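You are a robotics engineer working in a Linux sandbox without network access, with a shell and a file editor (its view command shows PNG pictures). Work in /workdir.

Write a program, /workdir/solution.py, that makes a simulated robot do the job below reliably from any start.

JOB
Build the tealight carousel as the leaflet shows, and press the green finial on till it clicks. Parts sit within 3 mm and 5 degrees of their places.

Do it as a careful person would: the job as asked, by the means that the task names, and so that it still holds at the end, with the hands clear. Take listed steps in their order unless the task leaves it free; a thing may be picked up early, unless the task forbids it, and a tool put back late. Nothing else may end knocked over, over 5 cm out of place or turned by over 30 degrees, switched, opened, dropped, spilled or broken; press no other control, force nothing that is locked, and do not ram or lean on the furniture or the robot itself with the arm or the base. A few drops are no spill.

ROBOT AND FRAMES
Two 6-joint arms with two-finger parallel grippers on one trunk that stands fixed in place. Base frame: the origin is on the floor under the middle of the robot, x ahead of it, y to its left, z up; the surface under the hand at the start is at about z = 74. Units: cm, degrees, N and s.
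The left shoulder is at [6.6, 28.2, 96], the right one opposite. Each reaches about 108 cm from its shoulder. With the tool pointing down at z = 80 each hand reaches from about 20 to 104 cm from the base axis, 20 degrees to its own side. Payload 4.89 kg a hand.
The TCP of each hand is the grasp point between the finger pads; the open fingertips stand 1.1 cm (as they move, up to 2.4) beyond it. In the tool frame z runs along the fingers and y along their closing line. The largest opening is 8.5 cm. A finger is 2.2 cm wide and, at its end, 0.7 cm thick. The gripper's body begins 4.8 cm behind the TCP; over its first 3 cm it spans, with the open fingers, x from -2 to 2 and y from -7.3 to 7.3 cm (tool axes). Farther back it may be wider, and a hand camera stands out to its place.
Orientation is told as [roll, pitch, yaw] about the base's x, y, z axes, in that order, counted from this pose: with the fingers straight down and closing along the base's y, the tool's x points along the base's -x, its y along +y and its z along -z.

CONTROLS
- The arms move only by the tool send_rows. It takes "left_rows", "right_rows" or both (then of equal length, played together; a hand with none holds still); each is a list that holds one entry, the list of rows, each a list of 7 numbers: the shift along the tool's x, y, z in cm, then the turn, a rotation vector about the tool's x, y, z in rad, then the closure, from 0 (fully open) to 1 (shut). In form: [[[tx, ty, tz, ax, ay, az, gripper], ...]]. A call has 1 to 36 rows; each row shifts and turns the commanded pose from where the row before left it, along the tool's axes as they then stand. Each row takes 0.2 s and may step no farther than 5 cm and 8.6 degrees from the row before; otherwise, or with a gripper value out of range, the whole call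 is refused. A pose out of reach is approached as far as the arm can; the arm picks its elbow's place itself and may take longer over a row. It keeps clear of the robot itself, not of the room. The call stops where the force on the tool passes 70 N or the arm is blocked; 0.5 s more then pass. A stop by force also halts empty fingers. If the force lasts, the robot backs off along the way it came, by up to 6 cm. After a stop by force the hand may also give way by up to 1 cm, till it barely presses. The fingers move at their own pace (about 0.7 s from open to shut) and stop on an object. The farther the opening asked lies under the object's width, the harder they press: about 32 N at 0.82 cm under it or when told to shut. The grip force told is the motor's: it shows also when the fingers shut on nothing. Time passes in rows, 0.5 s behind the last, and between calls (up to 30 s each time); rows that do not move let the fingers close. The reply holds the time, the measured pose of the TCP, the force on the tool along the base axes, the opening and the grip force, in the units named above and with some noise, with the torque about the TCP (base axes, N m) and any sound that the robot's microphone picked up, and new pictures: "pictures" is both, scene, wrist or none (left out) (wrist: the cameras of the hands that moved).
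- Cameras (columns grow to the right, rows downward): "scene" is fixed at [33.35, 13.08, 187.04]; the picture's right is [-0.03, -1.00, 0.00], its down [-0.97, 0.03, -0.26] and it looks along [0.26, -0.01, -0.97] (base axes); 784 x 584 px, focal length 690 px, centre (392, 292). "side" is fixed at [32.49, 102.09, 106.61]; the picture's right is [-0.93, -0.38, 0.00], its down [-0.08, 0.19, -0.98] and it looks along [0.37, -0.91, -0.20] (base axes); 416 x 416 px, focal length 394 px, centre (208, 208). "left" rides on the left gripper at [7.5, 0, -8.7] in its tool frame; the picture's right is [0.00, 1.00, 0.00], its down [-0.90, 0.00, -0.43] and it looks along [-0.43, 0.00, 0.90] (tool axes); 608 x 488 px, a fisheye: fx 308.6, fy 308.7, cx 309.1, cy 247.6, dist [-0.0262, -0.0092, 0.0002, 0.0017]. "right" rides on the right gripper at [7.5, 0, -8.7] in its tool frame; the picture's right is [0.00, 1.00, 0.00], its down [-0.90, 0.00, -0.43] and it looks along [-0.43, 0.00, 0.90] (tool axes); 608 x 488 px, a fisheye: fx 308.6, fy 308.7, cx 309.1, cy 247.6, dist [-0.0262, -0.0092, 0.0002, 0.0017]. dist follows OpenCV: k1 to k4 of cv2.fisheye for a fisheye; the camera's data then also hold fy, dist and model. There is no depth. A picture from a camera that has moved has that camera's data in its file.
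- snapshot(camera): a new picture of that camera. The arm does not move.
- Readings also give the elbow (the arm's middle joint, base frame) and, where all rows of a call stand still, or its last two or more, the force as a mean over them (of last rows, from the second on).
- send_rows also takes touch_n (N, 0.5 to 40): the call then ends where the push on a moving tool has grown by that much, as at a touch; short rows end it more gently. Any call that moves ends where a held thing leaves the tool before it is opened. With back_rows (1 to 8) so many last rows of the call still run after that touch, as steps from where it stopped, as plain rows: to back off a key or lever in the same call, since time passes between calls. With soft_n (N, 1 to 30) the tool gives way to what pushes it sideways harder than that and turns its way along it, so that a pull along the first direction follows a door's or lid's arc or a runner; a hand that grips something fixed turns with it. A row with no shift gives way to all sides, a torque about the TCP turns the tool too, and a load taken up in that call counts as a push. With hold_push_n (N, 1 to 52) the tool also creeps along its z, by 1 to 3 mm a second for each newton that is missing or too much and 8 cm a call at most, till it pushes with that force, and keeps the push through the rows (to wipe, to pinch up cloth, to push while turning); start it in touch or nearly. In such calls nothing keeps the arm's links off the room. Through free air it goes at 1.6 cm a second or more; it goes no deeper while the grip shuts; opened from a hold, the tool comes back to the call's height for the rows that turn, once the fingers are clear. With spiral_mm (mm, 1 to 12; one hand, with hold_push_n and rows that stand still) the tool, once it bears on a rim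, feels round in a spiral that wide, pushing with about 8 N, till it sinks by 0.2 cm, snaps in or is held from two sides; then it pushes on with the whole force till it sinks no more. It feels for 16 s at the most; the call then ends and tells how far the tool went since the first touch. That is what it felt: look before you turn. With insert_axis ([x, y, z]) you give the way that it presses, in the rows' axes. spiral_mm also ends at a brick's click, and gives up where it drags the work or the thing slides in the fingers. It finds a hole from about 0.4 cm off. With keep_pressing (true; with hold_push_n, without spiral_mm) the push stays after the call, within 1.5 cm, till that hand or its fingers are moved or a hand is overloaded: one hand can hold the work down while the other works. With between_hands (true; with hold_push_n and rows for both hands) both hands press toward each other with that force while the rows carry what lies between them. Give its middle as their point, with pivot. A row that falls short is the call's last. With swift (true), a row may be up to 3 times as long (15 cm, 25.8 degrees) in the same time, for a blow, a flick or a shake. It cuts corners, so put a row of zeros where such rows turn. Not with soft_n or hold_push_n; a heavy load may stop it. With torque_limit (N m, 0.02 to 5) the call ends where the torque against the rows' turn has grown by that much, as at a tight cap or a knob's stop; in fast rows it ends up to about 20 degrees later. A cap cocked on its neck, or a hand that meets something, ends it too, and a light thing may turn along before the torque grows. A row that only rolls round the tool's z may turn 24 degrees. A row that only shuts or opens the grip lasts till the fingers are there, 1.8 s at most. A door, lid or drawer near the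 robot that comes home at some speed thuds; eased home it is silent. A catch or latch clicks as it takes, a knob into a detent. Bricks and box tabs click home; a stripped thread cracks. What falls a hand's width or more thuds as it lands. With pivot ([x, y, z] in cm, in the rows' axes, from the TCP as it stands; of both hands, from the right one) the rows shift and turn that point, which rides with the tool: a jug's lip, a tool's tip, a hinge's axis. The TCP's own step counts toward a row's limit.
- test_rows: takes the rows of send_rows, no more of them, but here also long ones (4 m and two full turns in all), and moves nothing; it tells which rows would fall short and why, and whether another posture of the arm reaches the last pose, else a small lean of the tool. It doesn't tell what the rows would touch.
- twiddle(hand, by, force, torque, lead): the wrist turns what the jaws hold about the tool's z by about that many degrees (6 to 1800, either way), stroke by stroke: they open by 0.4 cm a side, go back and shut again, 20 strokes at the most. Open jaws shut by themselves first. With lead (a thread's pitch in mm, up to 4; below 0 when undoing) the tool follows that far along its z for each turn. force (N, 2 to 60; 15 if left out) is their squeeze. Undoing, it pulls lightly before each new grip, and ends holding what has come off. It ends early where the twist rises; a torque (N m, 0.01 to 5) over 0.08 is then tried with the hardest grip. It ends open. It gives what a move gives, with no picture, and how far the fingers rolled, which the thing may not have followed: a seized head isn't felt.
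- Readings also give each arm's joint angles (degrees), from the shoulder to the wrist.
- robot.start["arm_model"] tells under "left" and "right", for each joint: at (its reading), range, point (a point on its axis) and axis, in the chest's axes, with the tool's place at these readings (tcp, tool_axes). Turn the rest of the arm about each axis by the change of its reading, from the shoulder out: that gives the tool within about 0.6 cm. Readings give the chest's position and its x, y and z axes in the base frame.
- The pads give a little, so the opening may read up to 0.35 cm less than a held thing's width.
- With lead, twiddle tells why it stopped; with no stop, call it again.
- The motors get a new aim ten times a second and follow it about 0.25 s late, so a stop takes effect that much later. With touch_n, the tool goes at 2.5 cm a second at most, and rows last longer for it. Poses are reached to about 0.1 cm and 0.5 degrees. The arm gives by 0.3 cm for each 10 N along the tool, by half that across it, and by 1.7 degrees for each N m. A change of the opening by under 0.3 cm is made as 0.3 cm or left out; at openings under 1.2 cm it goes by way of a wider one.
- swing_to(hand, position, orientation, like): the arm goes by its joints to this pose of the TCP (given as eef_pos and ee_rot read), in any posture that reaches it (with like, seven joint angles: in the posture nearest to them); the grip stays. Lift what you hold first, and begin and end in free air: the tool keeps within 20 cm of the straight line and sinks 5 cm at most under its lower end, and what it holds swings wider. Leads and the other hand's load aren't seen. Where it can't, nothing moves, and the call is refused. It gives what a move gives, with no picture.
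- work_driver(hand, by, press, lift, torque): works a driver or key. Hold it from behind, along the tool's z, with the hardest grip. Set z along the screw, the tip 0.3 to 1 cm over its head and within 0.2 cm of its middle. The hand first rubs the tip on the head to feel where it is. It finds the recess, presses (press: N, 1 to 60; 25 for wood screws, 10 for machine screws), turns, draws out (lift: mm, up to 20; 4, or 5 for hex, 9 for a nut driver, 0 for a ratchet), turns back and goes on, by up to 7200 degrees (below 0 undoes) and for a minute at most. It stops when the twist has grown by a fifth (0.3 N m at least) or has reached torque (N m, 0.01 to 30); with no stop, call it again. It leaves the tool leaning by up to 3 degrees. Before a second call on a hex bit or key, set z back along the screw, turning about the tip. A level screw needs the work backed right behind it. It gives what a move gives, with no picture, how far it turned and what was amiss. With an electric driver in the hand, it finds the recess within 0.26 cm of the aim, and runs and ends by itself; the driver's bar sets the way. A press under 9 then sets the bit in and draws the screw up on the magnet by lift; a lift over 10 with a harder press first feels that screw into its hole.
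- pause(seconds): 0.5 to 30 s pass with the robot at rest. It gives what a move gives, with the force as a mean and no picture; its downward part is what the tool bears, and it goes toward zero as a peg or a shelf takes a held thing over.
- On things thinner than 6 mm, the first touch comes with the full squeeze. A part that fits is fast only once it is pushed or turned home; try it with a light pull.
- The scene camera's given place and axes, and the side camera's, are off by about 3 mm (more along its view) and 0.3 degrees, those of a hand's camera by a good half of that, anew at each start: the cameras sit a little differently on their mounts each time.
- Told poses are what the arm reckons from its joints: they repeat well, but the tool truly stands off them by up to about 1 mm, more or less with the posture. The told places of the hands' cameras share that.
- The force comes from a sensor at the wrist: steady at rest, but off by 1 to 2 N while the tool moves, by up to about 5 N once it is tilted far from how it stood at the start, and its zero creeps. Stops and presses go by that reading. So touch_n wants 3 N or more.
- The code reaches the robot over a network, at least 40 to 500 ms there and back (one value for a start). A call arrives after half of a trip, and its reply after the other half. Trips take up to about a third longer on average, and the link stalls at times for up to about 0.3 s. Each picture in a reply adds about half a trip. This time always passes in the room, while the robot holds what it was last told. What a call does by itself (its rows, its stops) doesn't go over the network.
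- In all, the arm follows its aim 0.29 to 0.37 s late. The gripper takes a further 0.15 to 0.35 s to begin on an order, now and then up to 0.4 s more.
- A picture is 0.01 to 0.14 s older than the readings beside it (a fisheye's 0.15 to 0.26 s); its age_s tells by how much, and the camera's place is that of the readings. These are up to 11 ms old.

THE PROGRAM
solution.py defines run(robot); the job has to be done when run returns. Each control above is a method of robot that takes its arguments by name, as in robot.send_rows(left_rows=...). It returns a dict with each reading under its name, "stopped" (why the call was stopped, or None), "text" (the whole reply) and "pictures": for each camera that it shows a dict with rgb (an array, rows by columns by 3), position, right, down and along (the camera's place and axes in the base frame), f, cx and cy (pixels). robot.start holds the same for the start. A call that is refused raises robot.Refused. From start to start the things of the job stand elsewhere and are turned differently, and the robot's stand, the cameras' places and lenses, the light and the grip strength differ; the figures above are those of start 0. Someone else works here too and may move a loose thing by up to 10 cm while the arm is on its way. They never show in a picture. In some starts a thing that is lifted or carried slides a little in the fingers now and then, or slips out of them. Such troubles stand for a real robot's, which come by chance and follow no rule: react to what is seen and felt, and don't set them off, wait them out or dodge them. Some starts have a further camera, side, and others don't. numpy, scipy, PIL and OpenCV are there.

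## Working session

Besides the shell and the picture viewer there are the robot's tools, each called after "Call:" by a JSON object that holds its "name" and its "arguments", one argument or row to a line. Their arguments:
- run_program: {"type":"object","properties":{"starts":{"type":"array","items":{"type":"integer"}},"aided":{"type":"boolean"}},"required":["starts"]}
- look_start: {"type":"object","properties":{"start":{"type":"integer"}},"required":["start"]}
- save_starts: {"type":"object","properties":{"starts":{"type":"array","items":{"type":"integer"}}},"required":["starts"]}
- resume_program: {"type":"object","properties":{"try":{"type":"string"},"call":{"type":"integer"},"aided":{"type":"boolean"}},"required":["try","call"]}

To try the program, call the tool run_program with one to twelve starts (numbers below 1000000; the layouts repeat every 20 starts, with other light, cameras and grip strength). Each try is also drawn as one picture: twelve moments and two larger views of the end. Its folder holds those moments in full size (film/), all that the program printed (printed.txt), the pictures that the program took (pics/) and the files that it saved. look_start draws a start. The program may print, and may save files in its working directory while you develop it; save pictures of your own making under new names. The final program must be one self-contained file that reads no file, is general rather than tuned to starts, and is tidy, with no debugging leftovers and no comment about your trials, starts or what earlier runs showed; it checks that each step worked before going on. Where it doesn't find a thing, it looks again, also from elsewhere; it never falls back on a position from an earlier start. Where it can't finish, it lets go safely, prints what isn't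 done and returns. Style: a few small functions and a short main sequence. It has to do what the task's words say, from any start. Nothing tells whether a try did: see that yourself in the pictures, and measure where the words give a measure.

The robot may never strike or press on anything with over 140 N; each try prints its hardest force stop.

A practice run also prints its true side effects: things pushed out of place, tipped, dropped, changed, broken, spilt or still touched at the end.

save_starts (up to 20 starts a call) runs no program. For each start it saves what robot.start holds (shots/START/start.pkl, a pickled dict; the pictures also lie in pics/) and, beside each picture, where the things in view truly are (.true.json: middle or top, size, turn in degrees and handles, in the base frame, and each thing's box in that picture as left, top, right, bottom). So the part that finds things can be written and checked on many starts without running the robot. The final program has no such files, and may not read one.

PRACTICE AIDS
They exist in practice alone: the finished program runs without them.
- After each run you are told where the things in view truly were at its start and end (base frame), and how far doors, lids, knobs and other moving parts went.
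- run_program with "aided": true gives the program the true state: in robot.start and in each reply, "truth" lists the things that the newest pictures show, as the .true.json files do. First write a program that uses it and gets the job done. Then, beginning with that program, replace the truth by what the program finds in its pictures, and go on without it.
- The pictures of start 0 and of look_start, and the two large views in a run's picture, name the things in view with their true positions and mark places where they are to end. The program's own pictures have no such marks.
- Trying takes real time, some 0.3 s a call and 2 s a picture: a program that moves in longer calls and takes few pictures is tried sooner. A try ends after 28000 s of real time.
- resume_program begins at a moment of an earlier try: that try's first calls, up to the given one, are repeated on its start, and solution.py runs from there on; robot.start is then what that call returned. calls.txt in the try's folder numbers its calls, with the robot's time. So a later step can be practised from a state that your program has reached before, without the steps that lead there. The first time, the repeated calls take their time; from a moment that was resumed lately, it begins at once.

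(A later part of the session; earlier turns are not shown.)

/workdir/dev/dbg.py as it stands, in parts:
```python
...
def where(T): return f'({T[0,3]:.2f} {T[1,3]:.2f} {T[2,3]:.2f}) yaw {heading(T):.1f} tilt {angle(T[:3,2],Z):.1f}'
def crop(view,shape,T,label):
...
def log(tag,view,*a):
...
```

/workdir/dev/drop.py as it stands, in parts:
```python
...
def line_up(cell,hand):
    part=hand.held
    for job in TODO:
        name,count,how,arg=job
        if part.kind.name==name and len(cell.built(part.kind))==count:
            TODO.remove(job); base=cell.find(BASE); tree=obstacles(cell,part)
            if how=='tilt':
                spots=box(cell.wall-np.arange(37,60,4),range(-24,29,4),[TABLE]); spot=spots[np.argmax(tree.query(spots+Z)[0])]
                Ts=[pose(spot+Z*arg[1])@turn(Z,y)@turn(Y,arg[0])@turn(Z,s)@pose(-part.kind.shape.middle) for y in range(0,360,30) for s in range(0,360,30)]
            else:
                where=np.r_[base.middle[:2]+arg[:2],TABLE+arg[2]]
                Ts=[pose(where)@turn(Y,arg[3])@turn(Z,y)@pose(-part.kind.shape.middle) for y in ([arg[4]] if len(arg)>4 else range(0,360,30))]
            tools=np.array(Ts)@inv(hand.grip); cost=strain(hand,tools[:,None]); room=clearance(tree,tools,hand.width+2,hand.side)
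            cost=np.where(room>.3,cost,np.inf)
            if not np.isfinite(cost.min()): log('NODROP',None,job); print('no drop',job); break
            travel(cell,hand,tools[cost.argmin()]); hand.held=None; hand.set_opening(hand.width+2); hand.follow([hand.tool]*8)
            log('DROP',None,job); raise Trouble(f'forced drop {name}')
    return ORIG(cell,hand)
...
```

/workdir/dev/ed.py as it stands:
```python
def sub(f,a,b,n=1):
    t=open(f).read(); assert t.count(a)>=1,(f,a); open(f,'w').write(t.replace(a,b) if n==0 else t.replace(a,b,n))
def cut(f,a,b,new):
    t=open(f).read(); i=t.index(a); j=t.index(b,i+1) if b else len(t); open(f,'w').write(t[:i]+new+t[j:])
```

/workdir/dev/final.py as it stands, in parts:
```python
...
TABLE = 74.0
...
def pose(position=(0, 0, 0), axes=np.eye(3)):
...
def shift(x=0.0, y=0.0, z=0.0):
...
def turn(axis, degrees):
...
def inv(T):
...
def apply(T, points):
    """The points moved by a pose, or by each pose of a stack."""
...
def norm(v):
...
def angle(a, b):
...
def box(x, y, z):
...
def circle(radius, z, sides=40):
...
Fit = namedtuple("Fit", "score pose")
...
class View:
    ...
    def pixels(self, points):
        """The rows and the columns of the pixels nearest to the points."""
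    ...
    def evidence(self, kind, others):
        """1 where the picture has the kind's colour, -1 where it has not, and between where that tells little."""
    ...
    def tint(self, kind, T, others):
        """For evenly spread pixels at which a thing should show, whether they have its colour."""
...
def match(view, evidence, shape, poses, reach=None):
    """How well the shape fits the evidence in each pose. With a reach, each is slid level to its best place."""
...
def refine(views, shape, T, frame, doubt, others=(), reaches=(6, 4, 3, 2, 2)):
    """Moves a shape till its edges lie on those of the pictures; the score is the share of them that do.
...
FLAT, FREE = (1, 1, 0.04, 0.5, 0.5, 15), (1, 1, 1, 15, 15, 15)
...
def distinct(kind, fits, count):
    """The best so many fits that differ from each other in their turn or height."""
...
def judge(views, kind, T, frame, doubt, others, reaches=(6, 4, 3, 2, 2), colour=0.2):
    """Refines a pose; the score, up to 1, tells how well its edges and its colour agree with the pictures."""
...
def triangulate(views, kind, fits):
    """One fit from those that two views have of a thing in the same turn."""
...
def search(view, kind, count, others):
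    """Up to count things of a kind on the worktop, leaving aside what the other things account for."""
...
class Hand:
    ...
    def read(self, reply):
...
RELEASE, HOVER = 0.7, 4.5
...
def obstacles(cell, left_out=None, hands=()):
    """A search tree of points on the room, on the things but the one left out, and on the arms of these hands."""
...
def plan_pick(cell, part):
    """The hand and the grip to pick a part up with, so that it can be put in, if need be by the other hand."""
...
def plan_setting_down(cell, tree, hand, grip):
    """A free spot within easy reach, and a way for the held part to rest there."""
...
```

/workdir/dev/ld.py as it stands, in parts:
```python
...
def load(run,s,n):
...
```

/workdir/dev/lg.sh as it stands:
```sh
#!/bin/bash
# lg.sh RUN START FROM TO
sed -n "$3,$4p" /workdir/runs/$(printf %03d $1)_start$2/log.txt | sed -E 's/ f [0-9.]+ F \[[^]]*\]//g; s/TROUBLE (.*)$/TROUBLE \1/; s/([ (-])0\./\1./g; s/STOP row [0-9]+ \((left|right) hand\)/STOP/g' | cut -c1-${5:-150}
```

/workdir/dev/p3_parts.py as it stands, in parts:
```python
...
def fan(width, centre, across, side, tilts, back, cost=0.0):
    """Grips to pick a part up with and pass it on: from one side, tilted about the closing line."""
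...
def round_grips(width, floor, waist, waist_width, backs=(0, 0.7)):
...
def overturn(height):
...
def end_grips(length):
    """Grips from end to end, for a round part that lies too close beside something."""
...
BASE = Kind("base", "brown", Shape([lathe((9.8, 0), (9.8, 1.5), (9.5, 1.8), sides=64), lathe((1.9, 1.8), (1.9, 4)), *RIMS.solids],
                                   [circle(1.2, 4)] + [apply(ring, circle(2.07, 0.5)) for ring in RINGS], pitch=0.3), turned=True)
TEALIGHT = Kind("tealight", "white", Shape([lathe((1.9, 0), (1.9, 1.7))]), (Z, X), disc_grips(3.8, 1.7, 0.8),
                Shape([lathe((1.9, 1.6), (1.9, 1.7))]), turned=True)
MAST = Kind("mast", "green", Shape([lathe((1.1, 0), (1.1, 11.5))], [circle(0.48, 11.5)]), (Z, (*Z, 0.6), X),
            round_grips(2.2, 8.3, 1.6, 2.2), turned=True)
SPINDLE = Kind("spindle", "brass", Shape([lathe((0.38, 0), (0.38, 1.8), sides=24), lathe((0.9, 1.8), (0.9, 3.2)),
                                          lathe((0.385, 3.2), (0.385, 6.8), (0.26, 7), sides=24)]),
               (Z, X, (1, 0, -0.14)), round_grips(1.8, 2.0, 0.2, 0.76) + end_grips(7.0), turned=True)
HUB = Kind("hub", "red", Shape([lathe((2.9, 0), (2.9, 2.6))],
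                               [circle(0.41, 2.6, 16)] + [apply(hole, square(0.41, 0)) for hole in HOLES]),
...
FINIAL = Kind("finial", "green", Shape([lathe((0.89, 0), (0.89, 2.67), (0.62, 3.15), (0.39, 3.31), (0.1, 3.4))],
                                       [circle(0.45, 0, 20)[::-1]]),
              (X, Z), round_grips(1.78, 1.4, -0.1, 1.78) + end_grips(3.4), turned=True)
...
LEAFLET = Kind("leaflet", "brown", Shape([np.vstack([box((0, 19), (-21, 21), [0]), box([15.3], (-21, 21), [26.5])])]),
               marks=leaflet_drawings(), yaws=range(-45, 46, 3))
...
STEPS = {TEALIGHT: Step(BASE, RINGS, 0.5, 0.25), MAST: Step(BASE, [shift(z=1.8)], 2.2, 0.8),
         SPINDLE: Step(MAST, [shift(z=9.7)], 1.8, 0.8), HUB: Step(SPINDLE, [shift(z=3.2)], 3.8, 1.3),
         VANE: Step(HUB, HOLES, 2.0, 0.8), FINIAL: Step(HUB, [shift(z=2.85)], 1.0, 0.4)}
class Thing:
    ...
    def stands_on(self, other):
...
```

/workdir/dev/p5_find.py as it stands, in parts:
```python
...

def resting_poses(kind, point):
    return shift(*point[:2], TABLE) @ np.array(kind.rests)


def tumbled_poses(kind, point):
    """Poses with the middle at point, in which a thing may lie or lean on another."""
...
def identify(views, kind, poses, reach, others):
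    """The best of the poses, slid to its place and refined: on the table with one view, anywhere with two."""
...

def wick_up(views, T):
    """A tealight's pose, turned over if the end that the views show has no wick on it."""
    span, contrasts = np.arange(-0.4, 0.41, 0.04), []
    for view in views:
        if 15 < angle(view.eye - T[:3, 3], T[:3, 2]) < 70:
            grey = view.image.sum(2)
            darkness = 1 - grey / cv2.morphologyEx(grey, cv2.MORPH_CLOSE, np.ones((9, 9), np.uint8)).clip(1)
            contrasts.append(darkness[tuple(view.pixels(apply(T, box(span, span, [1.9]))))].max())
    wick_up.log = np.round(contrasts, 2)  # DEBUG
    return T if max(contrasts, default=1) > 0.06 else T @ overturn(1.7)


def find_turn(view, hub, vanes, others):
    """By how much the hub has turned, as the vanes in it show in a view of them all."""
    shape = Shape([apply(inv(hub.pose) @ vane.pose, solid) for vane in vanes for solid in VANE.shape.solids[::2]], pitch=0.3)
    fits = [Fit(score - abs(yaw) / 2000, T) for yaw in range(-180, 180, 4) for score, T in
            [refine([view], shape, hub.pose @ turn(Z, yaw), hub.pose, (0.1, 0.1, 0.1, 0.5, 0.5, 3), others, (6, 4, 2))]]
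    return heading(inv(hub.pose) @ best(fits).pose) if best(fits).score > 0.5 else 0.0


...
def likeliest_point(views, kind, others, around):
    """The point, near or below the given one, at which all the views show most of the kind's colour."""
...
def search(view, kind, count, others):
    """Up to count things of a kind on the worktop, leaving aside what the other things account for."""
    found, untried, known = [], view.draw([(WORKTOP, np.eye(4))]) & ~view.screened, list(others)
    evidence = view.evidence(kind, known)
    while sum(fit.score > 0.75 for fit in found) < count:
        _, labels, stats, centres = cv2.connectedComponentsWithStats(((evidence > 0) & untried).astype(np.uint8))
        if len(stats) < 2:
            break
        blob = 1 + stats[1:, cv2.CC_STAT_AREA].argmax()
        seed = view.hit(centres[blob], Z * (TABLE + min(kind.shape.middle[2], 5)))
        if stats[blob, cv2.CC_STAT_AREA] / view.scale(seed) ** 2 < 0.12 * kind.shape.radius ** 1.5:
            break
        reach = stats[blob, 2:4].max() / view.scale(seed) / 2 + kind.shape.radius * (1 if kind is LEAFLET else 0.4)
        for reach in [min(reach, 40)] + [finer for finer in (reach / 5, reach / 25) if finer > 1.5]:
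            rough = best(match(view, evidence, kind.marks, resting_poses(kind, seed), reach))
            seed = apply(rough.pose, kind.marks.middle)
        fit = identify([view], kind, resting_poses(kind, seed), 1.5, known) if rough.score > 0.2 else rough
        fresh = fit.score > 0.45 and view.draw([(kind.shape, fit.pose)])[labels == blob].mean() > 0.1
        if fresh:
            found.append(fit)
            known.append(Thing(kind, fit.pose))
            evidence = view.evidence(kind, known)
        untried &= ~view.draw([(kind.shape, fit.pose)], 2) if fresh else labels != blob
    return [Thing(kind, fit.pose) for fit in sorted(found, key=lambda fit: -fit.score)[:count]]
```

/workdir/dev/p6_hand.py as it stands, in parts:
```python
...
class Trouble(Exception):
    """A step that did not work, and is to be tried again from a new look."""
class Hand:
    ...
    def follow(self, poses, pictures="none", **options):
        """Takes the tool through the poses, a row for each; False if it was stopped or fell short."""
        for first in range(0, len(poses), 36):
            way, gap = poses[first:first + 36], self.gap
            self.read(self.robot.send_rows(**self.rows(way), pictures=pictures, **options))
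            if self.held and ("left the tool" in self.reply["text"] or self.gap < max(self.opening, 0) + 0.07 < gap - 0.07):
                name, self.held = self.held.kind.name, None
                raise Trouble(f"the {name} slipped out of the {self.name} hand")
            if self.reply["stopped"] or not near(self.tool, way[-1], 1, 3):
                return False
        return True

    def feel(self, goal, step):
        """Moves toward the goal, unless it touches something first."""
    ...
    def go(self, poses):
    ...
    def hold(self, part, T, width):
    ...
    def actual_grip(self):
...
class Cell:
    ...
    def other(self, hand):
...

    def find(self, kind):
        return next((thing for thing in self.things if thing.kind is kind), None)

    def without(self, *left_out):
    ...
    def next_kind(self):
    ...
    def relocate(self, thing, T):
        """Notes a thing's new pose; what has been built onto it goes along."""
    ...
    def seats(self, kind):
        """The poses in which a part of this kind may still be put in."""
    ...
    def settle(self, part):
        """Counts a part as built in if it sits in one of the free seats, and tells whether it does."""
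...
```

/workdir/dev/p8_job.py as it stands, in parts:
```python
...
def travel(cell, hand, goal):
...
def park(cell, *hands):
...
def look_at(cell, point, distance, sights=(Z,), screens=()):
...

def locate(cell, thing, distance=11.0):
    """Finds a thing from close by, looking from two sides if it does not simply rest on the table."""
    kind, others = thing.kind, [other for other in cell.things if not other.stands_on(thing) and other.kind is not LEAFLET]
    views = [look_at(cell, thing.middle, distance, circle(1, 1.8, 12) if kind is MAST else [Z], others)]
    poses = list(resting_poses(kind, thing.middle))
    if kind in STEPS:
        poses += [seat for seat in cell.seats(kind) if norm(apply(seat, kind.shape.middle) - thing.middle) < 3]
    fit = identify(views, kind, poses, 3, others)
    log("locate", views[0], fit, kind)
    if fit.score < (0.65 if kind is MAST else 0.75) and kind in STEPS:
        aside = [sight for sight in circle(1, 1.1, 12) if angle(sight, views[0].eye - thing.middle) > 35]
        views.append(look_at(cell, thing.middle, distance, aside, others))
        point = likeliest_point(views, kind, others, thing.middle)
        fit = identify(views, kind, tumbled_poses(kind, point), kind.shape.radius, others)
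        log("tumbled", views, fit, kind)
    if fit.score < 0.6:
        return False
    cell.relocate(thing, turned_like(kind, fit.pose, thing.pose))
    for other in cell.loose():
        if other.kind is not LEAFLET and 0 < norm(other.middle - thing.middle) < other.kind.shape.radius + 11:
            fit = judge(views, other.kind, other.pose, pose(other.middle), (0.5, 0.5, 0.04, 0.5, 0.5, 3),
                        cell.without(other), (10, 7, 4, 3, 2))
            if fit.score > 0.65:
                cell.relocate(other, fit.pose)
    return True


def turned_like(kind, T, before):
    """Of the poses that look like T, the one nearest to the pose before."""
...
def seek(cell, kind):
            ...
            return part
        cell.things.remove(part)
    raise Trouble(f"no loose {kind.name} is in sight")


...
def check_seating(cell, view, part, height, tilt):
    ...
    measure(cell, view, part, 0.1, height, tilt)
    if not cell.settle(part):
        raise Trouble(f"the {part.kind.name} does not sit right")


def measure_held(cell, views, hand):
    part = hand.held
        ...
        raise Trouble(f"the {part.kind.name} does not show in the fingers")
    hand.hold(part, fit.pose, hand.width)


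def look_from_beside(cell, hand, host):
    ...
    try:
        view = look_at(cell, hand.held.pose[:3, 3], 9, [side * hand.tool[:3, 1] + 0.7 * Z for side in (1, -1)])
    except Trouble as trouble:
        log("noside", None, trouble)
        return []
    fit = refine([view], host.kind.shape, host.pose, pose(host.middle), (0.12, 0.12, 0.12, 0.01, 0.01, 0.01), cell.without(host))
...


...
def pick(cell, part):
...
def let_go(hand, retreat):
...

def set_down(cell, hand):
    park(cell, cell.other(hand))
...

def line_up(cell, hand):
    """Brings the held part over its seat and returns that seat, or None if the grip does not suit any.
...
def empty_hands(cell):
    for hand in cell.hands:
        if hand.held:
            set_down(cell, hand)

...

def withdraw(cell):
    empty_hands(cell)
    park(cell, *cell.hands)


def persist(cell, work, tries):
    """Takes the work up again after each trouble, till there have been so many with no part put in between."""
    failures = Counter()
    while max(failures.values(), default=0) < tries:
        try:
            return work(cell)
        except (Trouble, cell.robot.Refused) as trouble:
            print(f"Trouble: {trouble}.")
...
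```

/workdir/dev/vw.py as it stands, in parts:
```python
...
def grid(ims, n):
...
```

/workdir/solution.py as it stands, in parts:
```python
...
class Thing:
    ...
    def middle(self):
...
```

```bash
cd /workdir/dev; ./lg.sh 14 16 40 75 130; grep -c . ../runs/014_start16/log.txt; grep -n "locate tealight\|tumbled tealight" ../runs/014_start16/log.txt | cut -d: -f2 | cut -c1-90 | sed -n 5,40p; cat ov.py
```

```text
40 install tealight 3 t=213.4
41 locate tealight .93 (71.62 38.56 74.06) yaw 2.4 tilt .3
42 pick 1.0 left w 3.8 final True tilt 0 in-part 0 at [72. 39. 74.]
43 measure tealight .79 (71.61 38.59 74.12) yaw 3.9 tilt .7 d [-.02  .04  .06]
44 taken left t=231.6 gap 3.74 err -.03 .04 .07 | .0 -.2 -.1
45 DROP ('tealight', 3, 'at', (-4, 3, 8, 10))
46 TROUBLE left t=243.2 gap 5.8 at [69.  6. 84.] right t=199.7 gap 8.53 at [ 33. -58. 106.] forced drop tealight  
47 measure base .79 (72.89 3.52 74.01) yaw 90.0 tilt .4 d [0.01 .06 .04]
48 measure tealight .76 (77.53 -1.19 75.86) yaw -29.1 tilt 1.7 d [ .01 -.03  .02]
49 measure tealight .68 (77.50 8.14 75.79) yaw -1.0 tilt 1.4 d [ .03 -.15  .01]
50 install tealight 3 t=248.5
51 locate tealight .05 (69.68 1.40 75.90) yaw 118.9 tilt 90.1
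52 tumbled tealight .77 (69.27 1.99 76.37) yaw 143.7 tilt 8.2
53 pick 1.7 left w 3.8 final True tilt 2 in-part 10 at [69.  2. 76.]
54 measure tealight .77 (69.19 2.03 76.27) yaw 137.5 tilt 7.8 d [-.07  .02 -.1 ]
55 taken left t=270.2 gap 3.74 err .07 -.06 .01 | -.1 .0 .1
56 measure base .87 (72.91 3.49 74.05) yaw 90.0 tilt .1 d [ .01 -.01 -.  ]
57 measure base .78 (72.88 3.48 74.07) yaw 90.0 tilt .1 d [-.03 -.01  .02]
58 side base .82 (72.91 3.49 73.96) yaw 90.0 tilt .1 d [ .03  .01 -.11]
59 held tealight .66 d -.01 .00 -.17 | .6 -1.0 .1
60 in left t=303.4 gap 3.74 STOP: touch a  .01 .01 .57 | -.1 -.2 -.2
61 measure base .90 (72.86 3.50 74.07) yaw 90.0 tilt .0 d [-.02  .01 -.  ]
62 measure base .89 (72.88 3.48 74.05) yaw 90.0 tilt .0 d [ .01 -.02 -.02]
63 side base .91 (72.90 3.47 73.98) yaw 90.0 tilt .0 d [ .02 -.01 -.07]
64 held tealight .64 d -.20 -.02 .13 | .1 6.1 -.0
65 in left t=337.0 gap 3.74 STOP: touch   -.04 .00 .41 | -.2 .2 -.2
66 measure base .86 (72.90 3.50 74.05) yaw 90.0 tilt .0 d [ .02  .02 -.  ]
67 measure base .78 (72.88 3.50 74.08) yaw 90.0 tilt .0 d [-.02  .    .03]
68 side base .82 (72.93 3.51 73.98) yaw 90.0 tilt .0 d [ .05  .01 -.09]
69 held tealight .67 d .21 .02 -.10 | .2 -5.9 .0
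70 in left t=372.3 gap 3.74 STOP: touch a  .02 .00 .54 | -.2 -.2 -.1
71 measure base .88 (72.93 3.50 74.06) yaw 90.0 tilt .0 d [ .05 -.   -.02]
72 measure base .83 (72.89 3.51 74.05) yaw 90.1 tilt .1 d [-.04  .01 -.  ]
73 side base .83 (72.89 3.49 73.95) yaw 90.1 tilt .1 d [ .   -.02 -.1 ]
74 held tealight .66 d -.12 -.05 .01 | -.3 4.9 -.0
75 in left t=405.4 gap 3.74 STOP: touch a  .01 -.01 .52 | .2 .2 -.1
306
51 locate tealight 0.05 (69.68 1.40 75.90) yaw 118.9 tilt 90.1
52 tumbled tealight 0.77 (69.27 1.99 76.37) yaw 143.7 tilt 8.2
98 locate tealight 0.87 (52.70 20.00 73.91) yaw -5.0 tilt 0.7
144 locate tealight 0.85 (52.70 20.04 73.93) yaw 3.5 tilt 1.0
190 locate tealight 0.85 (56.55 20.00 73.87) yaw 3.1 tilt 0.4
199 locate tealight 0.41 (55.61 19.83 75.90) yaw 11.7 tilt 90.0
200 tumbled tealight 0.41 (55.92 19.96 75.88) yaw -164.5 tilt 114.8
203 locate tealight 0.91 (56.57 19.88 73.96) yaw 2.5 tilt 0.4
249 locate tealight 0.86 (56.59 19.90 74.07) yaw -0.1 tilt 0.7
295 locate tealight 0.18 (52.24 20.35 75.90) yaw 38.8 tilt 90.0
296 tumbled tealight 0.24 (52.06 20.39 76.41) yaw 152.5 tilt 142.0
299 locate tealight 0.03 (52.21 19.60 75.90) yaw 160.9 tilt 89.8
300 tumbled tealight 0.24 (52.27 20.27 75.04) yaw 156.2 tilt 105.4
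303 locate tealight 0.33 (52.37 19.95 75.89) yaw 176.2 tilt 89.9
304 tumbled tealight 0.35 (52.60 20.01 74.53) yaw 9.9 tilt 2.1
305 locate tealight -0.00 (54.99 20.13 75.90) yaw 142.0 tilt 90.0
306 tumbled tealight 0.01 (45.71 18.11 80.47) yaw -12.0 tilt 30.0
import sys,cv2,numpy as np,glob
from vw import grid
ims=[]
for a in sys.argv[1:]:
    if '_' in a: r,s=a.split('_'); run=f'/workdir/runs/{int(r):03d}_start{s}'
    else: ims.append(cv2.imread(f'{run}/ov/{int(a):03d}.png'))
ims=[i for i in ims if i is not None]
cv2.imwrite('/workdir/v/ov.png',grid(tiles:=[i[:,k:k+400] if i.shape[0]==400 else i for i in ims for k in range(0,i.shape[1] if i.shape[0]==400 else 1,400)],min(4,len(tiles))))
```

View /workdir/v/ov.png

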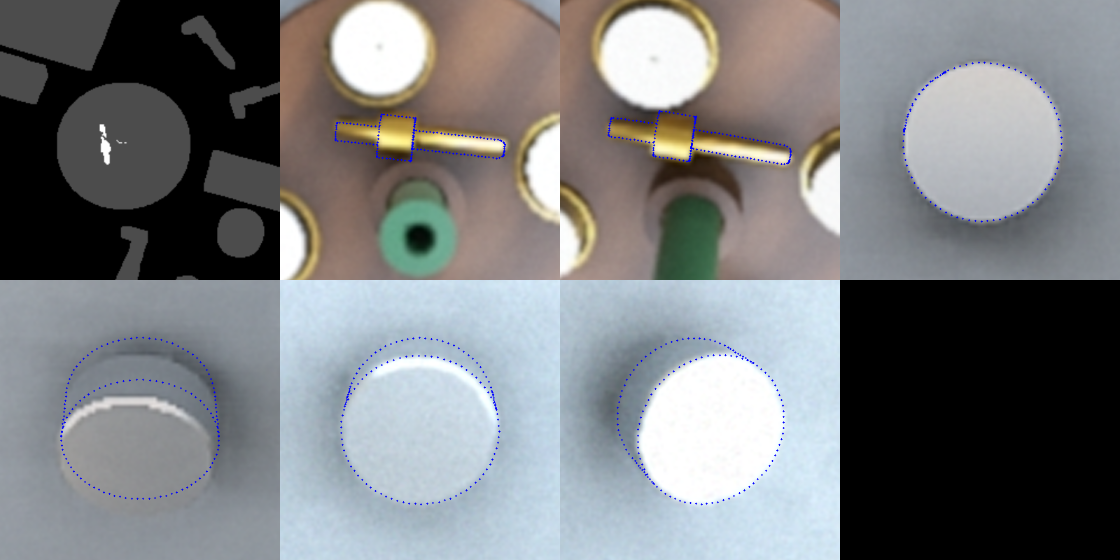

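```bash
cd /workdir/dev; cat > t20.py <<'E'
import re,glob,sys,numpy as np
for f in sorted(sum((glob.glob(f'/workdir/runs/{int(r):03d}_start*/log.txt') for r in sys.argv[1:]),[])):
    L=open(f).read().split('\n'); base=None
    for i,l in enumerate(L):
        m=re.search(r'(?:measure|locate) base \S+ \((\S+) (\S+)',l)
        if m: base=np.array([float(m[1]),float(m[2])])
        m=re.search(r'the (\w+) slipped out of the (\w+)',l)
        if m:
            at=re.search(m[2]+r' t=(\S+).*? at \[(.*?)\]',l); p=np.array(at[2].split(),float) if at else None
            nxt=next((x for x in L[i+1:] if f'locate {m[1]}' in x),''); q=re.search(r'\((\S+) (\S+) (\S+)\).*tilt (\S+)',nxt)
            print(f.split('/')[3].replace('start',''),m[1],'after',L[i-1].split()[1],'z',p is not None and p[2]-74,'base',p is not None and round(np.linalg.norm(p[:2]-base)),
              'went',q and p is not None and round(np.linalg.norm(p[:2]-[float(q[1]),float(q[2])])),'tilt',q and q[4])
E
python t20.py 9 10 11 12 13 14
```

```text
009_0 vane after taken z 7.0 base 18 went 21 tilt 89.8
009_5 tealight after taken z 8.0 base 14 went 18 tilt 0.5
009_5 hub after taken z 23.0 base 20 went 2 tilt 0.1
010_3 tealight after taken z 18.0 base 18 went 16 tilt 0.1
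010_3 vane after taken z 23.0 base 24 went 27 tilt 90.1
010_3 vane after handover z 11.0 base 22 went 8 tilt 167.6
010_5 vane after taken z 8.0 base 22 went 16 tilt 89.9
010_6 tealight after taken z 19.0 base 3 went 21 tilt 0.3
012_11 tealight after taken z 7.0 base 25 went 41 tilt 0.1
012_11 tealight after taken z 18.0 base 26 went 6 tilt 0.8
012_11 hub after taken z 6.0 base 23 went 0 tilt 0.0
012_11 vane after taken z 27.0 base 38 went 7 tilt 90.4
012_11 vane after taken z 8.0 base 51 went 7 tilt 90.2
012_6 tealight after TROUBLE z 6.0 base 20 went None tilt None
013_11 tealight after taken z 9.0 base 15 went 5 tilt 0.0
013_11 vane after handover z 7.0 base 23 went 0 tilt 90.4
013_15 vane after taken z 8.0 base 51 went 6 tilt 90.0
013_15 finial after taken z 22.0 base 31 went 13 tilt 89.8
013_16 spindle after taken z 7.0 base 19 went 1 tilt 0.3
013_16 vane after handover z 9.0 base 32 went 4 tilt 90.0
013_18 tealight after taken z 7.0 base 18 went 8 tilt 0.0
013_18 tealight after taken z 18.0 base 18 went 18 tilt 0.1
013_18 finial after taken z 24.0 base 22 went 3 tilt 90.0
013_6 tealight after taken z 7.0 base 20 went 28 tilt 0.0
013_6 tealight after taken z 8.0 base 16 went 22 tilt 0.2
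```

```bash
cd /workdir/dev; cat > e1.py <<'E'
from ed import *
sub('p5_find.py','''def resting_poses(kind, point):
    return shift(*point[:2], TABLE) @ np.array(kind.rests)
''','''def resting_poses(kind, point, others):
    """The poses in which a thing may rest at a point: on the table, or on the base if that stands there."""
    apart = min([norm((other.middle - point)[:2]) for other in others if other.kind is BASE and kind in STEPS], default=99)
    floors = [TABLE] * int(apart > 8) + [TABLE + 1.8] * int(apart < 10)
    return [shift(*point[:2], floor) @ rest for floor in floors for rest in kind.rests]
''')
sub('p5_find.py','resting_poses(kind, seed)','resting_poses(kind, seed, known)',0)
cut('p5_find.py','def wick_up(','def find_turn(','''def by_wick(views, kind, T):
    """The pose, turned over if it is a tealight's and the views have the wick on its other end."""
    if kind is not TEALIGHT:
        return T
    facing, averted = sorted((T, T @ overturn(1.7)), key=lambda end: angle(views[-1].eye - end[:3, 3], end[:3, 2]))
    span, contrasts = np.arange(-0.4, 0.41, 0.04), []
    for view in views:
        if 15 < angle(view.eye - facing[:3, 3], facing[:3, 2]) < 70:
            grey = view.image.sum(2)
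            darkness = 1 - grey / cv2.morphologyEx(grey, cv2.MORPH_CLOSE, np.ones((9, 9), np.uint8)).clip(1)
            contrasts.append(darkness[tuple(view.pixels(apply(facing, box(span, span, [1.9]))))].max())
    by_wick.log = np.round(contrasts, 2)  # DEBUG
    return T if not contrasts else facing if max(contrasts) > 0.06 else averted


''')
sub('p3_parts.py','round_grips(1.8, 2.0, 0.2, 0.76) + end_grips(7.0), turned=True)',
 '''round_grips(1.8, 2.0, 0.2, 0.76) + end_grips(7.0)
               + fan(0.77, 6 * Z, Y, X, range(-45, 46, 15), 0.7, 1), turned=True)''')
cut('p8_job.py','def locate(','    cell.relocate(thing, turned_like','''def sights_of(thing):
    """From where a thing is best seen. Only one end, seen aslant, tells which way up a mast or a tealight is."""
    axis = thing.pose[:3, 2]
    return [Z] if thing.kind not in (MAST, TEALIGHT) else circle(1, 1.8, 12) if abs(axis[2]) > 0.5 else [Z + axis, Z - axis]


def locate(cell, thing, distance=11.0):
    """Finds a thing from close by, looking from two sides if it does not simply rest on the table."""
    kind, others = thing.kind, [other for other in cell.things if not other.stands_on(thing) and other.kind is not LEAFLET]
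    views, poses = [look_at(cell, thing.middle, distance, sights_of(thing), others)], resting_poses(kind, thing.middle, others)
    if kind in STEPS:
        poses += [seat for seat in cell.seats(kind) if norm(apply(seat, kind.shape.middle) - thing.middle) < 3]
    fit = identify(views, kind, poses, 3, others)
    log("locate", views[0], fit, kind)
    if fit.score < (0.65 if kind is MAST else 0.75) and kind in STEPS:
        aside = [sight for sight in circle(1, 1.1, 12) if angle(sight, views[0].eye - thing.middle) > 35]
        views.append(look_at(cell, thing.middle, distance, aside, others))
        point = likeliest_point(views, kind, others, thing.middle)
        fit = identify(views, kind, tumbled_poses(kind, point), kind.shape.radius, others)
        log("tumbled", views, fit, kind)
        if fit.score < 0.6:
            fit = identify(views[1:], kind, poses, 3, others)
            log("second", views[1], fit, kind)
    if fit.score < 0.6:
        return False
''')
sub('p8_job.py','turned_like(kind, fit.pose, thing.pose))\n    for other','turned_like(kind, by_wick(views, kind, fit.pose), thing.pose))\n    log("wick", None, kind is TEALIGHT and (by_wick.log, round(thing.pose[2, 2], 1))) if kind is TEALIGHT else 0\n    for other')
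sub('p8_job.py','    hand.hold(part, fit.pose, hand.width)\n','    hand.hold(part, by_wick(views, part.kind, fit.pose), hand.width)\n    log("wick", None, by_wick.log, round(part.pose[2, 2], 1)) if part.kind is TEALIGHT else 0\n')
sub('p8_job.py','''        cell.things.remove(part)
''','''        cell.things.remove(part)
        cell.vary(0.4)
''')
sub('p8_job.py','''            for hand in cell.hands:
                hand.whim += 0.4
''','''            cell.vary(0.4)
''')
sub('p8_job.py','except (Trouble, cell.robot.Refused) as trouble:','except Exception as trouble:\n            import traceback; isinstance(trouble, (Trouble, cell.robot.Refused)) or traceback.print_exc(file=__import__("sys").stdout)  # DEBUG')
sub('p6_hand.py','''    def find(self, kind):''','''    def vary(self, whim):
        for hand in self.hands:
            hand.whim += whim

    def find(self, kind):''')
cut('p8_job.py','def set_down(','def line_up(','''def lower(hand):
    """Lowers the held part till it rests on something, and lets go."""
    height = apply(hand.held.pose, hand.held.kind.shape.corners)[:, 2].min() - TABLE
    hand.feel(shift(z=0.05 - height) @ hand.tool, 0.25)
    log("down", None, hand)
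    let_go(hand, shift(z=HOVER) @ hand.tool)


def set_down(cell, hand):
    park(cell, cell.other(hand))
    plan = plan_setting_down(cell, obstacles(cell, hand.held), hand, hand.actual_grip())
    if not plan.hand:
        raise Trouble(f"there is no room to set the {hand.held.kind.name} down")
    travel(cell, hand, shift(z=3) @ plan.pose @ inv(hand.grip))
    lower(hand)


def under_rotor(cell, part):
    return norm((part.middle - cell.find(BASE).middle)[:2]) < 17.5 and part.tries < 5


def uncover(cell, part):
    """If built parts keep the hands from a part, takes the nearest off again and lays it out in the open."""
    for taken in range(5):
        if not under_rotor(cell, part) or plan_pick(cell, part).hand:
            break
        tops = [top for top in cell.things if top.host and all(other.host is not top for other in cell.things)]
        tops.sort(key=lambda top: norm((top.middle - part.middle)[:2]))
        for top in itertools.islice((top for top in tops if top.kind is not FINIAL and plan_pick(cell, top).hand), 1):
            top.host = None
            set_down(cell, pick(cell, top))
    if taken:
        set_down(cell, pick(cell, part))


''')
cut('p8_job.py','def withdraw(','def persist(','''def withdraw(cell):
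    try:
        empty_hands(cell)
    finally:
        for hand in cell.hands:
            if hand.held:
                lower(hand)
    park(cell, *cell.hands)


''')
sub('p8_job.py','''    except Trouble as trouble:
        log("noside", None, trouble)
''','''    except Trouble:
        log("noside", None)
''')
E
python e1.py; grep -n "resting_poses" *.py | grep -v "^final\|^good" | cut -c1-120
cat > t21.py <<'E'
from ld import *
from dbg import crop, where
import re,time
cell,v,h=load(14,14,78); th=[t for t in cell.things if t.kind is not SPINDLE]
print('scene',[t.middle for t in search(v,SPINDLE,1,th)])
cell,v,h=load(14,14,80); views=cell.first+[v]; sp=cell.find(SPINDLE); others=[t for t in cell.without(sp) if t.kind is not LEAFLET]
for vv in views:
    f=identify([vv],SPINDLE,resting_poses(SPINDLE,np.array([66.6,16,75]),others),3,others); print(f.score,where(f.pose))
f=identify(views[:1],SPINDLE,resting_poses(SPINDLE,np.array([66.6,16,75]),others),3,others)
sp.pose=f.pose; t=time.time(); pl=plan_pick(cell,sp); print(sp.middle,pl.cost,pl.grip and pl.grip[1:],time.time()-t)
for top in sorted([t for t in cell.things if t.host],key=lambda t:norm((t.middle-sp.middle)[:2]))[:3]:
    c=plan_pick(cell,top).cost; cell.things.remove(top); t=time.time(); pl=plan_pick(cell,sp); print(top.kind.name,c,'->',pl.cost,time.time()-t)
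# wick contrast in hover and held views
for run,s in ((13,6),(13,13),(13,17),(13,19),(14,16)):
    out=[]
    for l in open(f'/workdir/runs/{run:03d}_start{s}/log.txt'):
        w=l.split()
        if w[1:3]==['held','tealight']:
            cell,v,h=load(run,s,int(w[0])); hh=next(x for x in cell.hands if x.held); by_wick(cell.first+[v],TEALIGHT,hh.held.pose); out.append(by_wick.log)
    print(s,*out[:9])
E
OMP_NUM_THREADS=1 python t21.py
```

```text
e1.py:2:sub('p5_find.py','''def resting_poses(kind, point):
e1.py:4:''','''def resting_poses(kind, point, others):
e1.py:10:sub('p5_find.py','resting_poses(kind, seed)','resting_poses(kind, seed, known)',0)
e1.py:39:    views, poses = [look_at(cell, thing.middle, distance, sights_of(thing), others)], resting_poses(kind, thing
p5_find.py:10:def resting_poses(kind, point, others):
p5_find.py:163:            rough = best(match(view, evidence, kind.marks, resting_poses(kind, seed, known), reach))
p5_find.py:165:        fit = identify([view], kind, resting_poses(kind, seed, known), 1.5, known) if rough.score > 0.2 e
p8_job.py:36:    views, poses = [look_at(cell, thing.middle, distance, sights_of(thing), others)], resting_poses(kind, t
t13.py:10:        g=match(view,ev,MAST.marks,[resting_poses(MAST,m.middle)[rest]],3)[0]
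t16.py:8:            f=identify([view],MAST,resting_poses(MAST,m.middle),3,others); print(s,l.split()[3],round(f.score,2
t19.py:9:f=identify(views[:1],SPINDLE,resting_poses(SPINDLE,np.array([66.6,16,75])),3,others); print(f.score,where(f.pos
t5.py:14:                f=identify([v],k,resting_poses(k,th.middle),3,FLAT,o); T=f.pose; extra=f.score
scene [array([64.22, 14.99, 79.3 ])]
0.5849523928236291 (65.80 15.45 75.80) yaw 11.0 tilt 0.5
0.6021695229565474 (63.26 14.76 77.10) yaw 21.7 tilt 97.5
[65.77 15.44 79.3 ] 3.075242642437873 (1.8, 0.42653061224489797, True, 1.4) 0.3390514850616455Traceback (most recent call last):
  File "/workdir/dev/t21.py", line 12, in <module>
    c=plan_pick(cell,top).cost; cell.things.remove(top); t=time.time(); pl=plan_pick(cell,sp); print(top.kind.name,c,'->',pl.cost,time.time()-t)
      ~~~~~~~~~^^^^^^^^^^
  File "/workdir/dev/p7_plan.py", line 169, in plan_pick
    return cheapest(costs + 0.5, complete, 60 if kind.turned else 12)
  File "/workdir/dev/p7_plan.py", line 77, in cheapest
    plan = complete(index)
  File "/workdir/dev/p7_plan.py", line 166, in complete
    return Plan(costs[index] + cost + onward(hand, number), hand, grip._replace(spare=spare), part.pose)
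                                      ~~~~~~^^^^^^^^^^^^^^
  File "/workdir/dev/p7_plan.py", line 156, in onward
    if grip.final and placing(hand, number) < np.inf:
                      ~~~~~~~^^^^^^^^^^^^^^
  File "/workdir/dev/p7_plan.py", line 138, in <lambda>
    return functools.cache(lambda hand, number: plan_placing(cell, tree, hand, kind, kind.grips[number]).cost)
                                                ~~~~~~~~~~~~^^^^^^^^^^^^^^^^^^^^^^^^^^^^^^^^^^^^^^^^^^^^
  File "/workdir/dev/p7_plan.py", line 86, in plan_placing
    costs = strain(hand, ways)
  File "/workdir/dev/p7_plan.py", line 61, in strain
    joints = joints_for(hand.side, ways).reshape(len(ways), -1, 6)
ValueError: cannot reshape array of size 0 into shape (0,newaxis,6)
```

```bash
cd /workdir/dev; cat > t21.py <<'E'
from ld import *
from dbg import crop, where
from vw import grid
cell,v,h=load(14,14,80); views=cell.first+[v]; sp=cell.find(SPINDLE); others=[t for t in cell.without(sp) if t.kind is not LEAFLET]
ims=[]
for vv in views:
    ev=vv.evidence(SPINDLE,others); ms=distinct(SPINDLE,match(vv,ev,SPINDLE.marks,resting_poses(SPINDLE,np.array([66.6,16,75]),others),3),3)
    for m in ms:
        f=refine([vv],SPINDLE.shape,m.pose,pose(apply(m.pose,SPINDLE.shape.middle)),FLAT,others); t=vv.tint(SPINDLE,f.pose,others)
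        j=judge([vv],SPINDLE,m.pose,pose(apply(m.pose,SPINDLE.shape.middle)),FLAT,others,colour=.5)
        print(f'match {m.score:.2f} edge {f.score:.2f} tint {t.mean():.2f} {len(t)} judge {j.score:.2f}',where(f.pose))
    f=refine([vv],SPINDLE.shape,ms[0].pose,pose(apply(ms[0].pose,SPINDLE.shape.middle)),FLAT,others)
    ims.append(crop(vv,SPINDLE.shape,f.pose,'')[...,::-1]); keep=vv.lens; vv.lens=dict(keep,rgb=(ev*127+127).astype(np.uint8)[...,None].repeat(3,2)); ims.append(crop(vv,SPINDLE.shape,f.pose,'')[...,::-1]); vv.lens=keep
cv2.imwrite('/workdir/v/ov.png',cv2.resize(grid(ims,4),None,fx=.7,fy=.7))
E
OMP_NUM_THREADS=1 python t21.py
```

```text
match 0.49 edge 0.52 tint 0.76 79 judge 0.64 (65.80 15.45 75.80) yaw 11.0 tilt 0.5
match 0.48 edge 0.58 tint 0.69 177 judge 0.64 (63.25 14.68 77.09) yaw 24.3 tilt 97.3
match 0.38 edge 0.45 tint 0.57 176 judge 0.51 (67.87 16.77 77.12) yaw -155.7 tilt 97.6
match 0.51 edge 0.69 tint 0.64 180 judge 0.66 (63.26 14.76 77.10) yaw 21.7 tilt 97.5
match 0.40 edge 0.42 tint 0.54 176 judge 0.48 (67.84 16.86 77.13) yaw -152.6 tilt 97.8
match 0.25 edge 0.56 tint 0.50 125 judge 0.53 (65.59 16.07 75.80) yaw -3.6 tilt 0.9
```

View /workdir/v/ov.png

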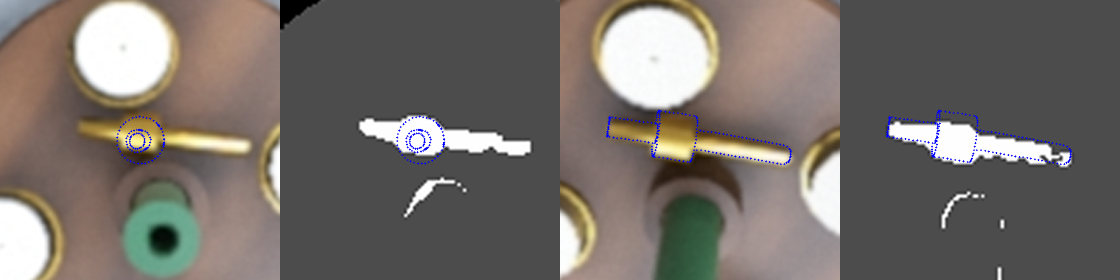

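```bash
cd /workdir/dev; cat > t21.py <<'E'
from ld import *
from dbg import crop, where
from vw import grid
cell,v,h=load(14,14,80); views=cell.first+[v]; sp=cell.find(SPINDLE); others=[t for t in cell.without(sp) if t.kind is not LEAFLET]
print([x.eye for x in views], cell.find(BASE).pose[:3,3], sp.middle)
p=likeliest_point(views,SPINDLE,others,sp.middle); print(p)
ev=[x.evidence(SPINDLE,others) for x in views]; ms=[match(x,e,SPINDLE.marks,tumbled_poses(SPINDLE,p),SPINDLE.shape.radius) for x,e in zip(views,ev)]
gs=distinct(SPINDLE,[triangulate(views,SPINDLE,pair) for pair in zip(*ms)],4)
T=pose((66.6,16,76.7))@turn(Z,22)@turn(Y,90)@shift(z=-3.5)
for s,T in gs+[Fit(0,T)]:
    f=refine(views,SPINDLE.shape,T,pose(apply(T,SPINDLE.shape.middle)),FREE,others); j=judge(views,SPINDLE,T,pose(apply(T,SPINDLE.shape.middle)),FREE,others,colour=.5)
    print(f'{s:.2f} edge {f.score:.2f} judge {j.score:.2f}',where(f.pose),apply(f.pose,SPINDLE.shape.middle))
E
OMP_NUM_THREADS=1 python t21.py; ./lg.sh 14 14 72 84 120
```

```text
[array([ 66.19,  16.11, 112.  ]), array([ 60.98,  27.5 , 107.36])] [67.9  13.47 73.99] [64.85 14.51 91.09]
[65.85 15.51 76.7 ]
0.51 edge 0.75 judge 0.53 (63.41 14.37 76.08) yaw -59.1 tilt 89.4 [66.58 15.85 76.11]
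0.46 edge 0.71 judge 0.55 (63.47 14.23 76.20) yaw 131.4 tilt 90.5 [66.6  15.8  76.17]
0.46 edge 0.75 judge 0.49 (63.47 14.27 75.96) yaw -49.0 tilt 88.5 [66.61 15.81 76.05]
0.42 edge 0.59 judge 0.21 (65.77 16.05 79.13) yaw 92.9 tilt 160.4 [66.   14.9  75.83]
0.00 edge 0.73 judge 0.50 (63.46 14.28 76.00) yaw 109.6 tilt 88.9 [66.61 15.82 76.07]
72 measure tealight .84 (72.56 8.72 75.86) yaw -1.0 tilt 2.0 d [ .01 -.05  .02]
73 measure tealight .97 (63.20 8.75 75.83) yaw -44.8 tilt 1.8 d [ .09 -.04  .02]
74 measure tealight .88 (72.57 18.12 75.78) yaw -9.3 tilt 1.7 d [0.04 .01 .01]
75 measure mast .75 (68.05 13.31 75.79) yaw -30.2 tilt 1.2 d [0.01 .   .  ]
76 install spindle 0 t=342.9
77 moved [('spindle', array([64.8, 14.5, 91.1]))]
78 survey {}
79 locate spindle -.79 (58.82 17.44 74.90) yaw -38.7 tilt 90.0
80 tumbled spindle -.33 (59.29 8.80 74.28) yaw -22.1 tilt 66.7
81 moved []
82 survey {'spi': 0}
83 moved []
84 survey {'spi': 0}
```

```bash
cd /workdir/dev; cat > e2.py <<'E'
from ed import *
sub('p6_hand.py','''                name, self.held = self.held.kind.name, None
                raise Trouble(f"the {name} slipped out of the {self.name} hand")
''','''                part, self.held = self.held, None
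                part.pose = shift(z=TABLE + 1 - part.middle[2]) @ part.pose
                raise Trouble(f"the {part.kind.name} slipped out of the {self.name} hand")
''')
cut('p8_job.py','def uncover(','def line_up(','''def take_off(cell, parts):
    """Takes the first of these built parts that a hand gets at off the carousel again, and sets it down."""
    for part in parts:
        host, part.host = part.host, None
        if plan_pick(cell, part).hand:
            return set_down(cell, pick(cell, part))
        part.host = host


def uncover(cell, part):
    """If built parts keep the hands from a part, takes the nearest of them off and lays it out in the open."""
    for taken in range(5):
        if not under_rotor(cell, part) or plan_pick(cell, part).hand:
            break
        tops = [top for top in cell.things if top.host and all(other.host is not top for other in cell.things)]
        take_off(cell, sorted(tops, key=lambda top: norm((top.middle - part.middle)[:2])))
    if taken:
        set_down(cell, pick(cell, part))


''')
sub('p8_job.py','''            if not cell.settle(part):
                uncover(cell, part)
            if part.host or cell.next_kind() is not kind:
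                return
''','''            if cell.settle(part) or uncover(cell, part):
                return
''')
sub('p8_job.py','''    if taken:
        set_down(cell, pick(cell, part))
''','''    if taken:
        set_down(cell, pick(cell, part))
    return taken > 0
''')
sub('p8_job.py','takes the nearest of them off and lays it out in the open."""','takes the nearest off and lays it out; tells whether it did."""')
sub('drop.py',"log('DROP',None,job);","part.pose=shift(z=TABLE+1-part.middle[2])@part.pose; log('DROP',None,job);")
E
python e2.py
cat > drops.txt <<'E'
DROPS={13:[('tealight',0,'tilt',(80,4.8)),('hub',0,'at',(-5,0,17,0))],
 17:[('vane',2,'at',(-2,1,24,0)),('finial',0,'at',(-4,-2,24,0))],
 19:[('tealight',1,'at',(0,1,12,0)),('spindle',0,'at',(-4,-1,17,5))],
 14:[('spindle',0,'at',(-3,1,17,10)),('hub',0,'at',(-5,0,24,0)),('finial',0,'at',(4,3,24,0))],
 2:[('mast',0,'at',(3,3,13,10)),('vane',4,'at',(0,5,24,0))],
 16:[('tealight',3,'at',(-4,3,8,10)),('vane',3,'at',(5,0,25,0))]}
E
python build.py dev; printf "import sys; sys.path.insert(0,'/workdir/dev')\nfrom drop import run\n" > ../solution.py; python -c "import drop"
```

```text
(no output)
```

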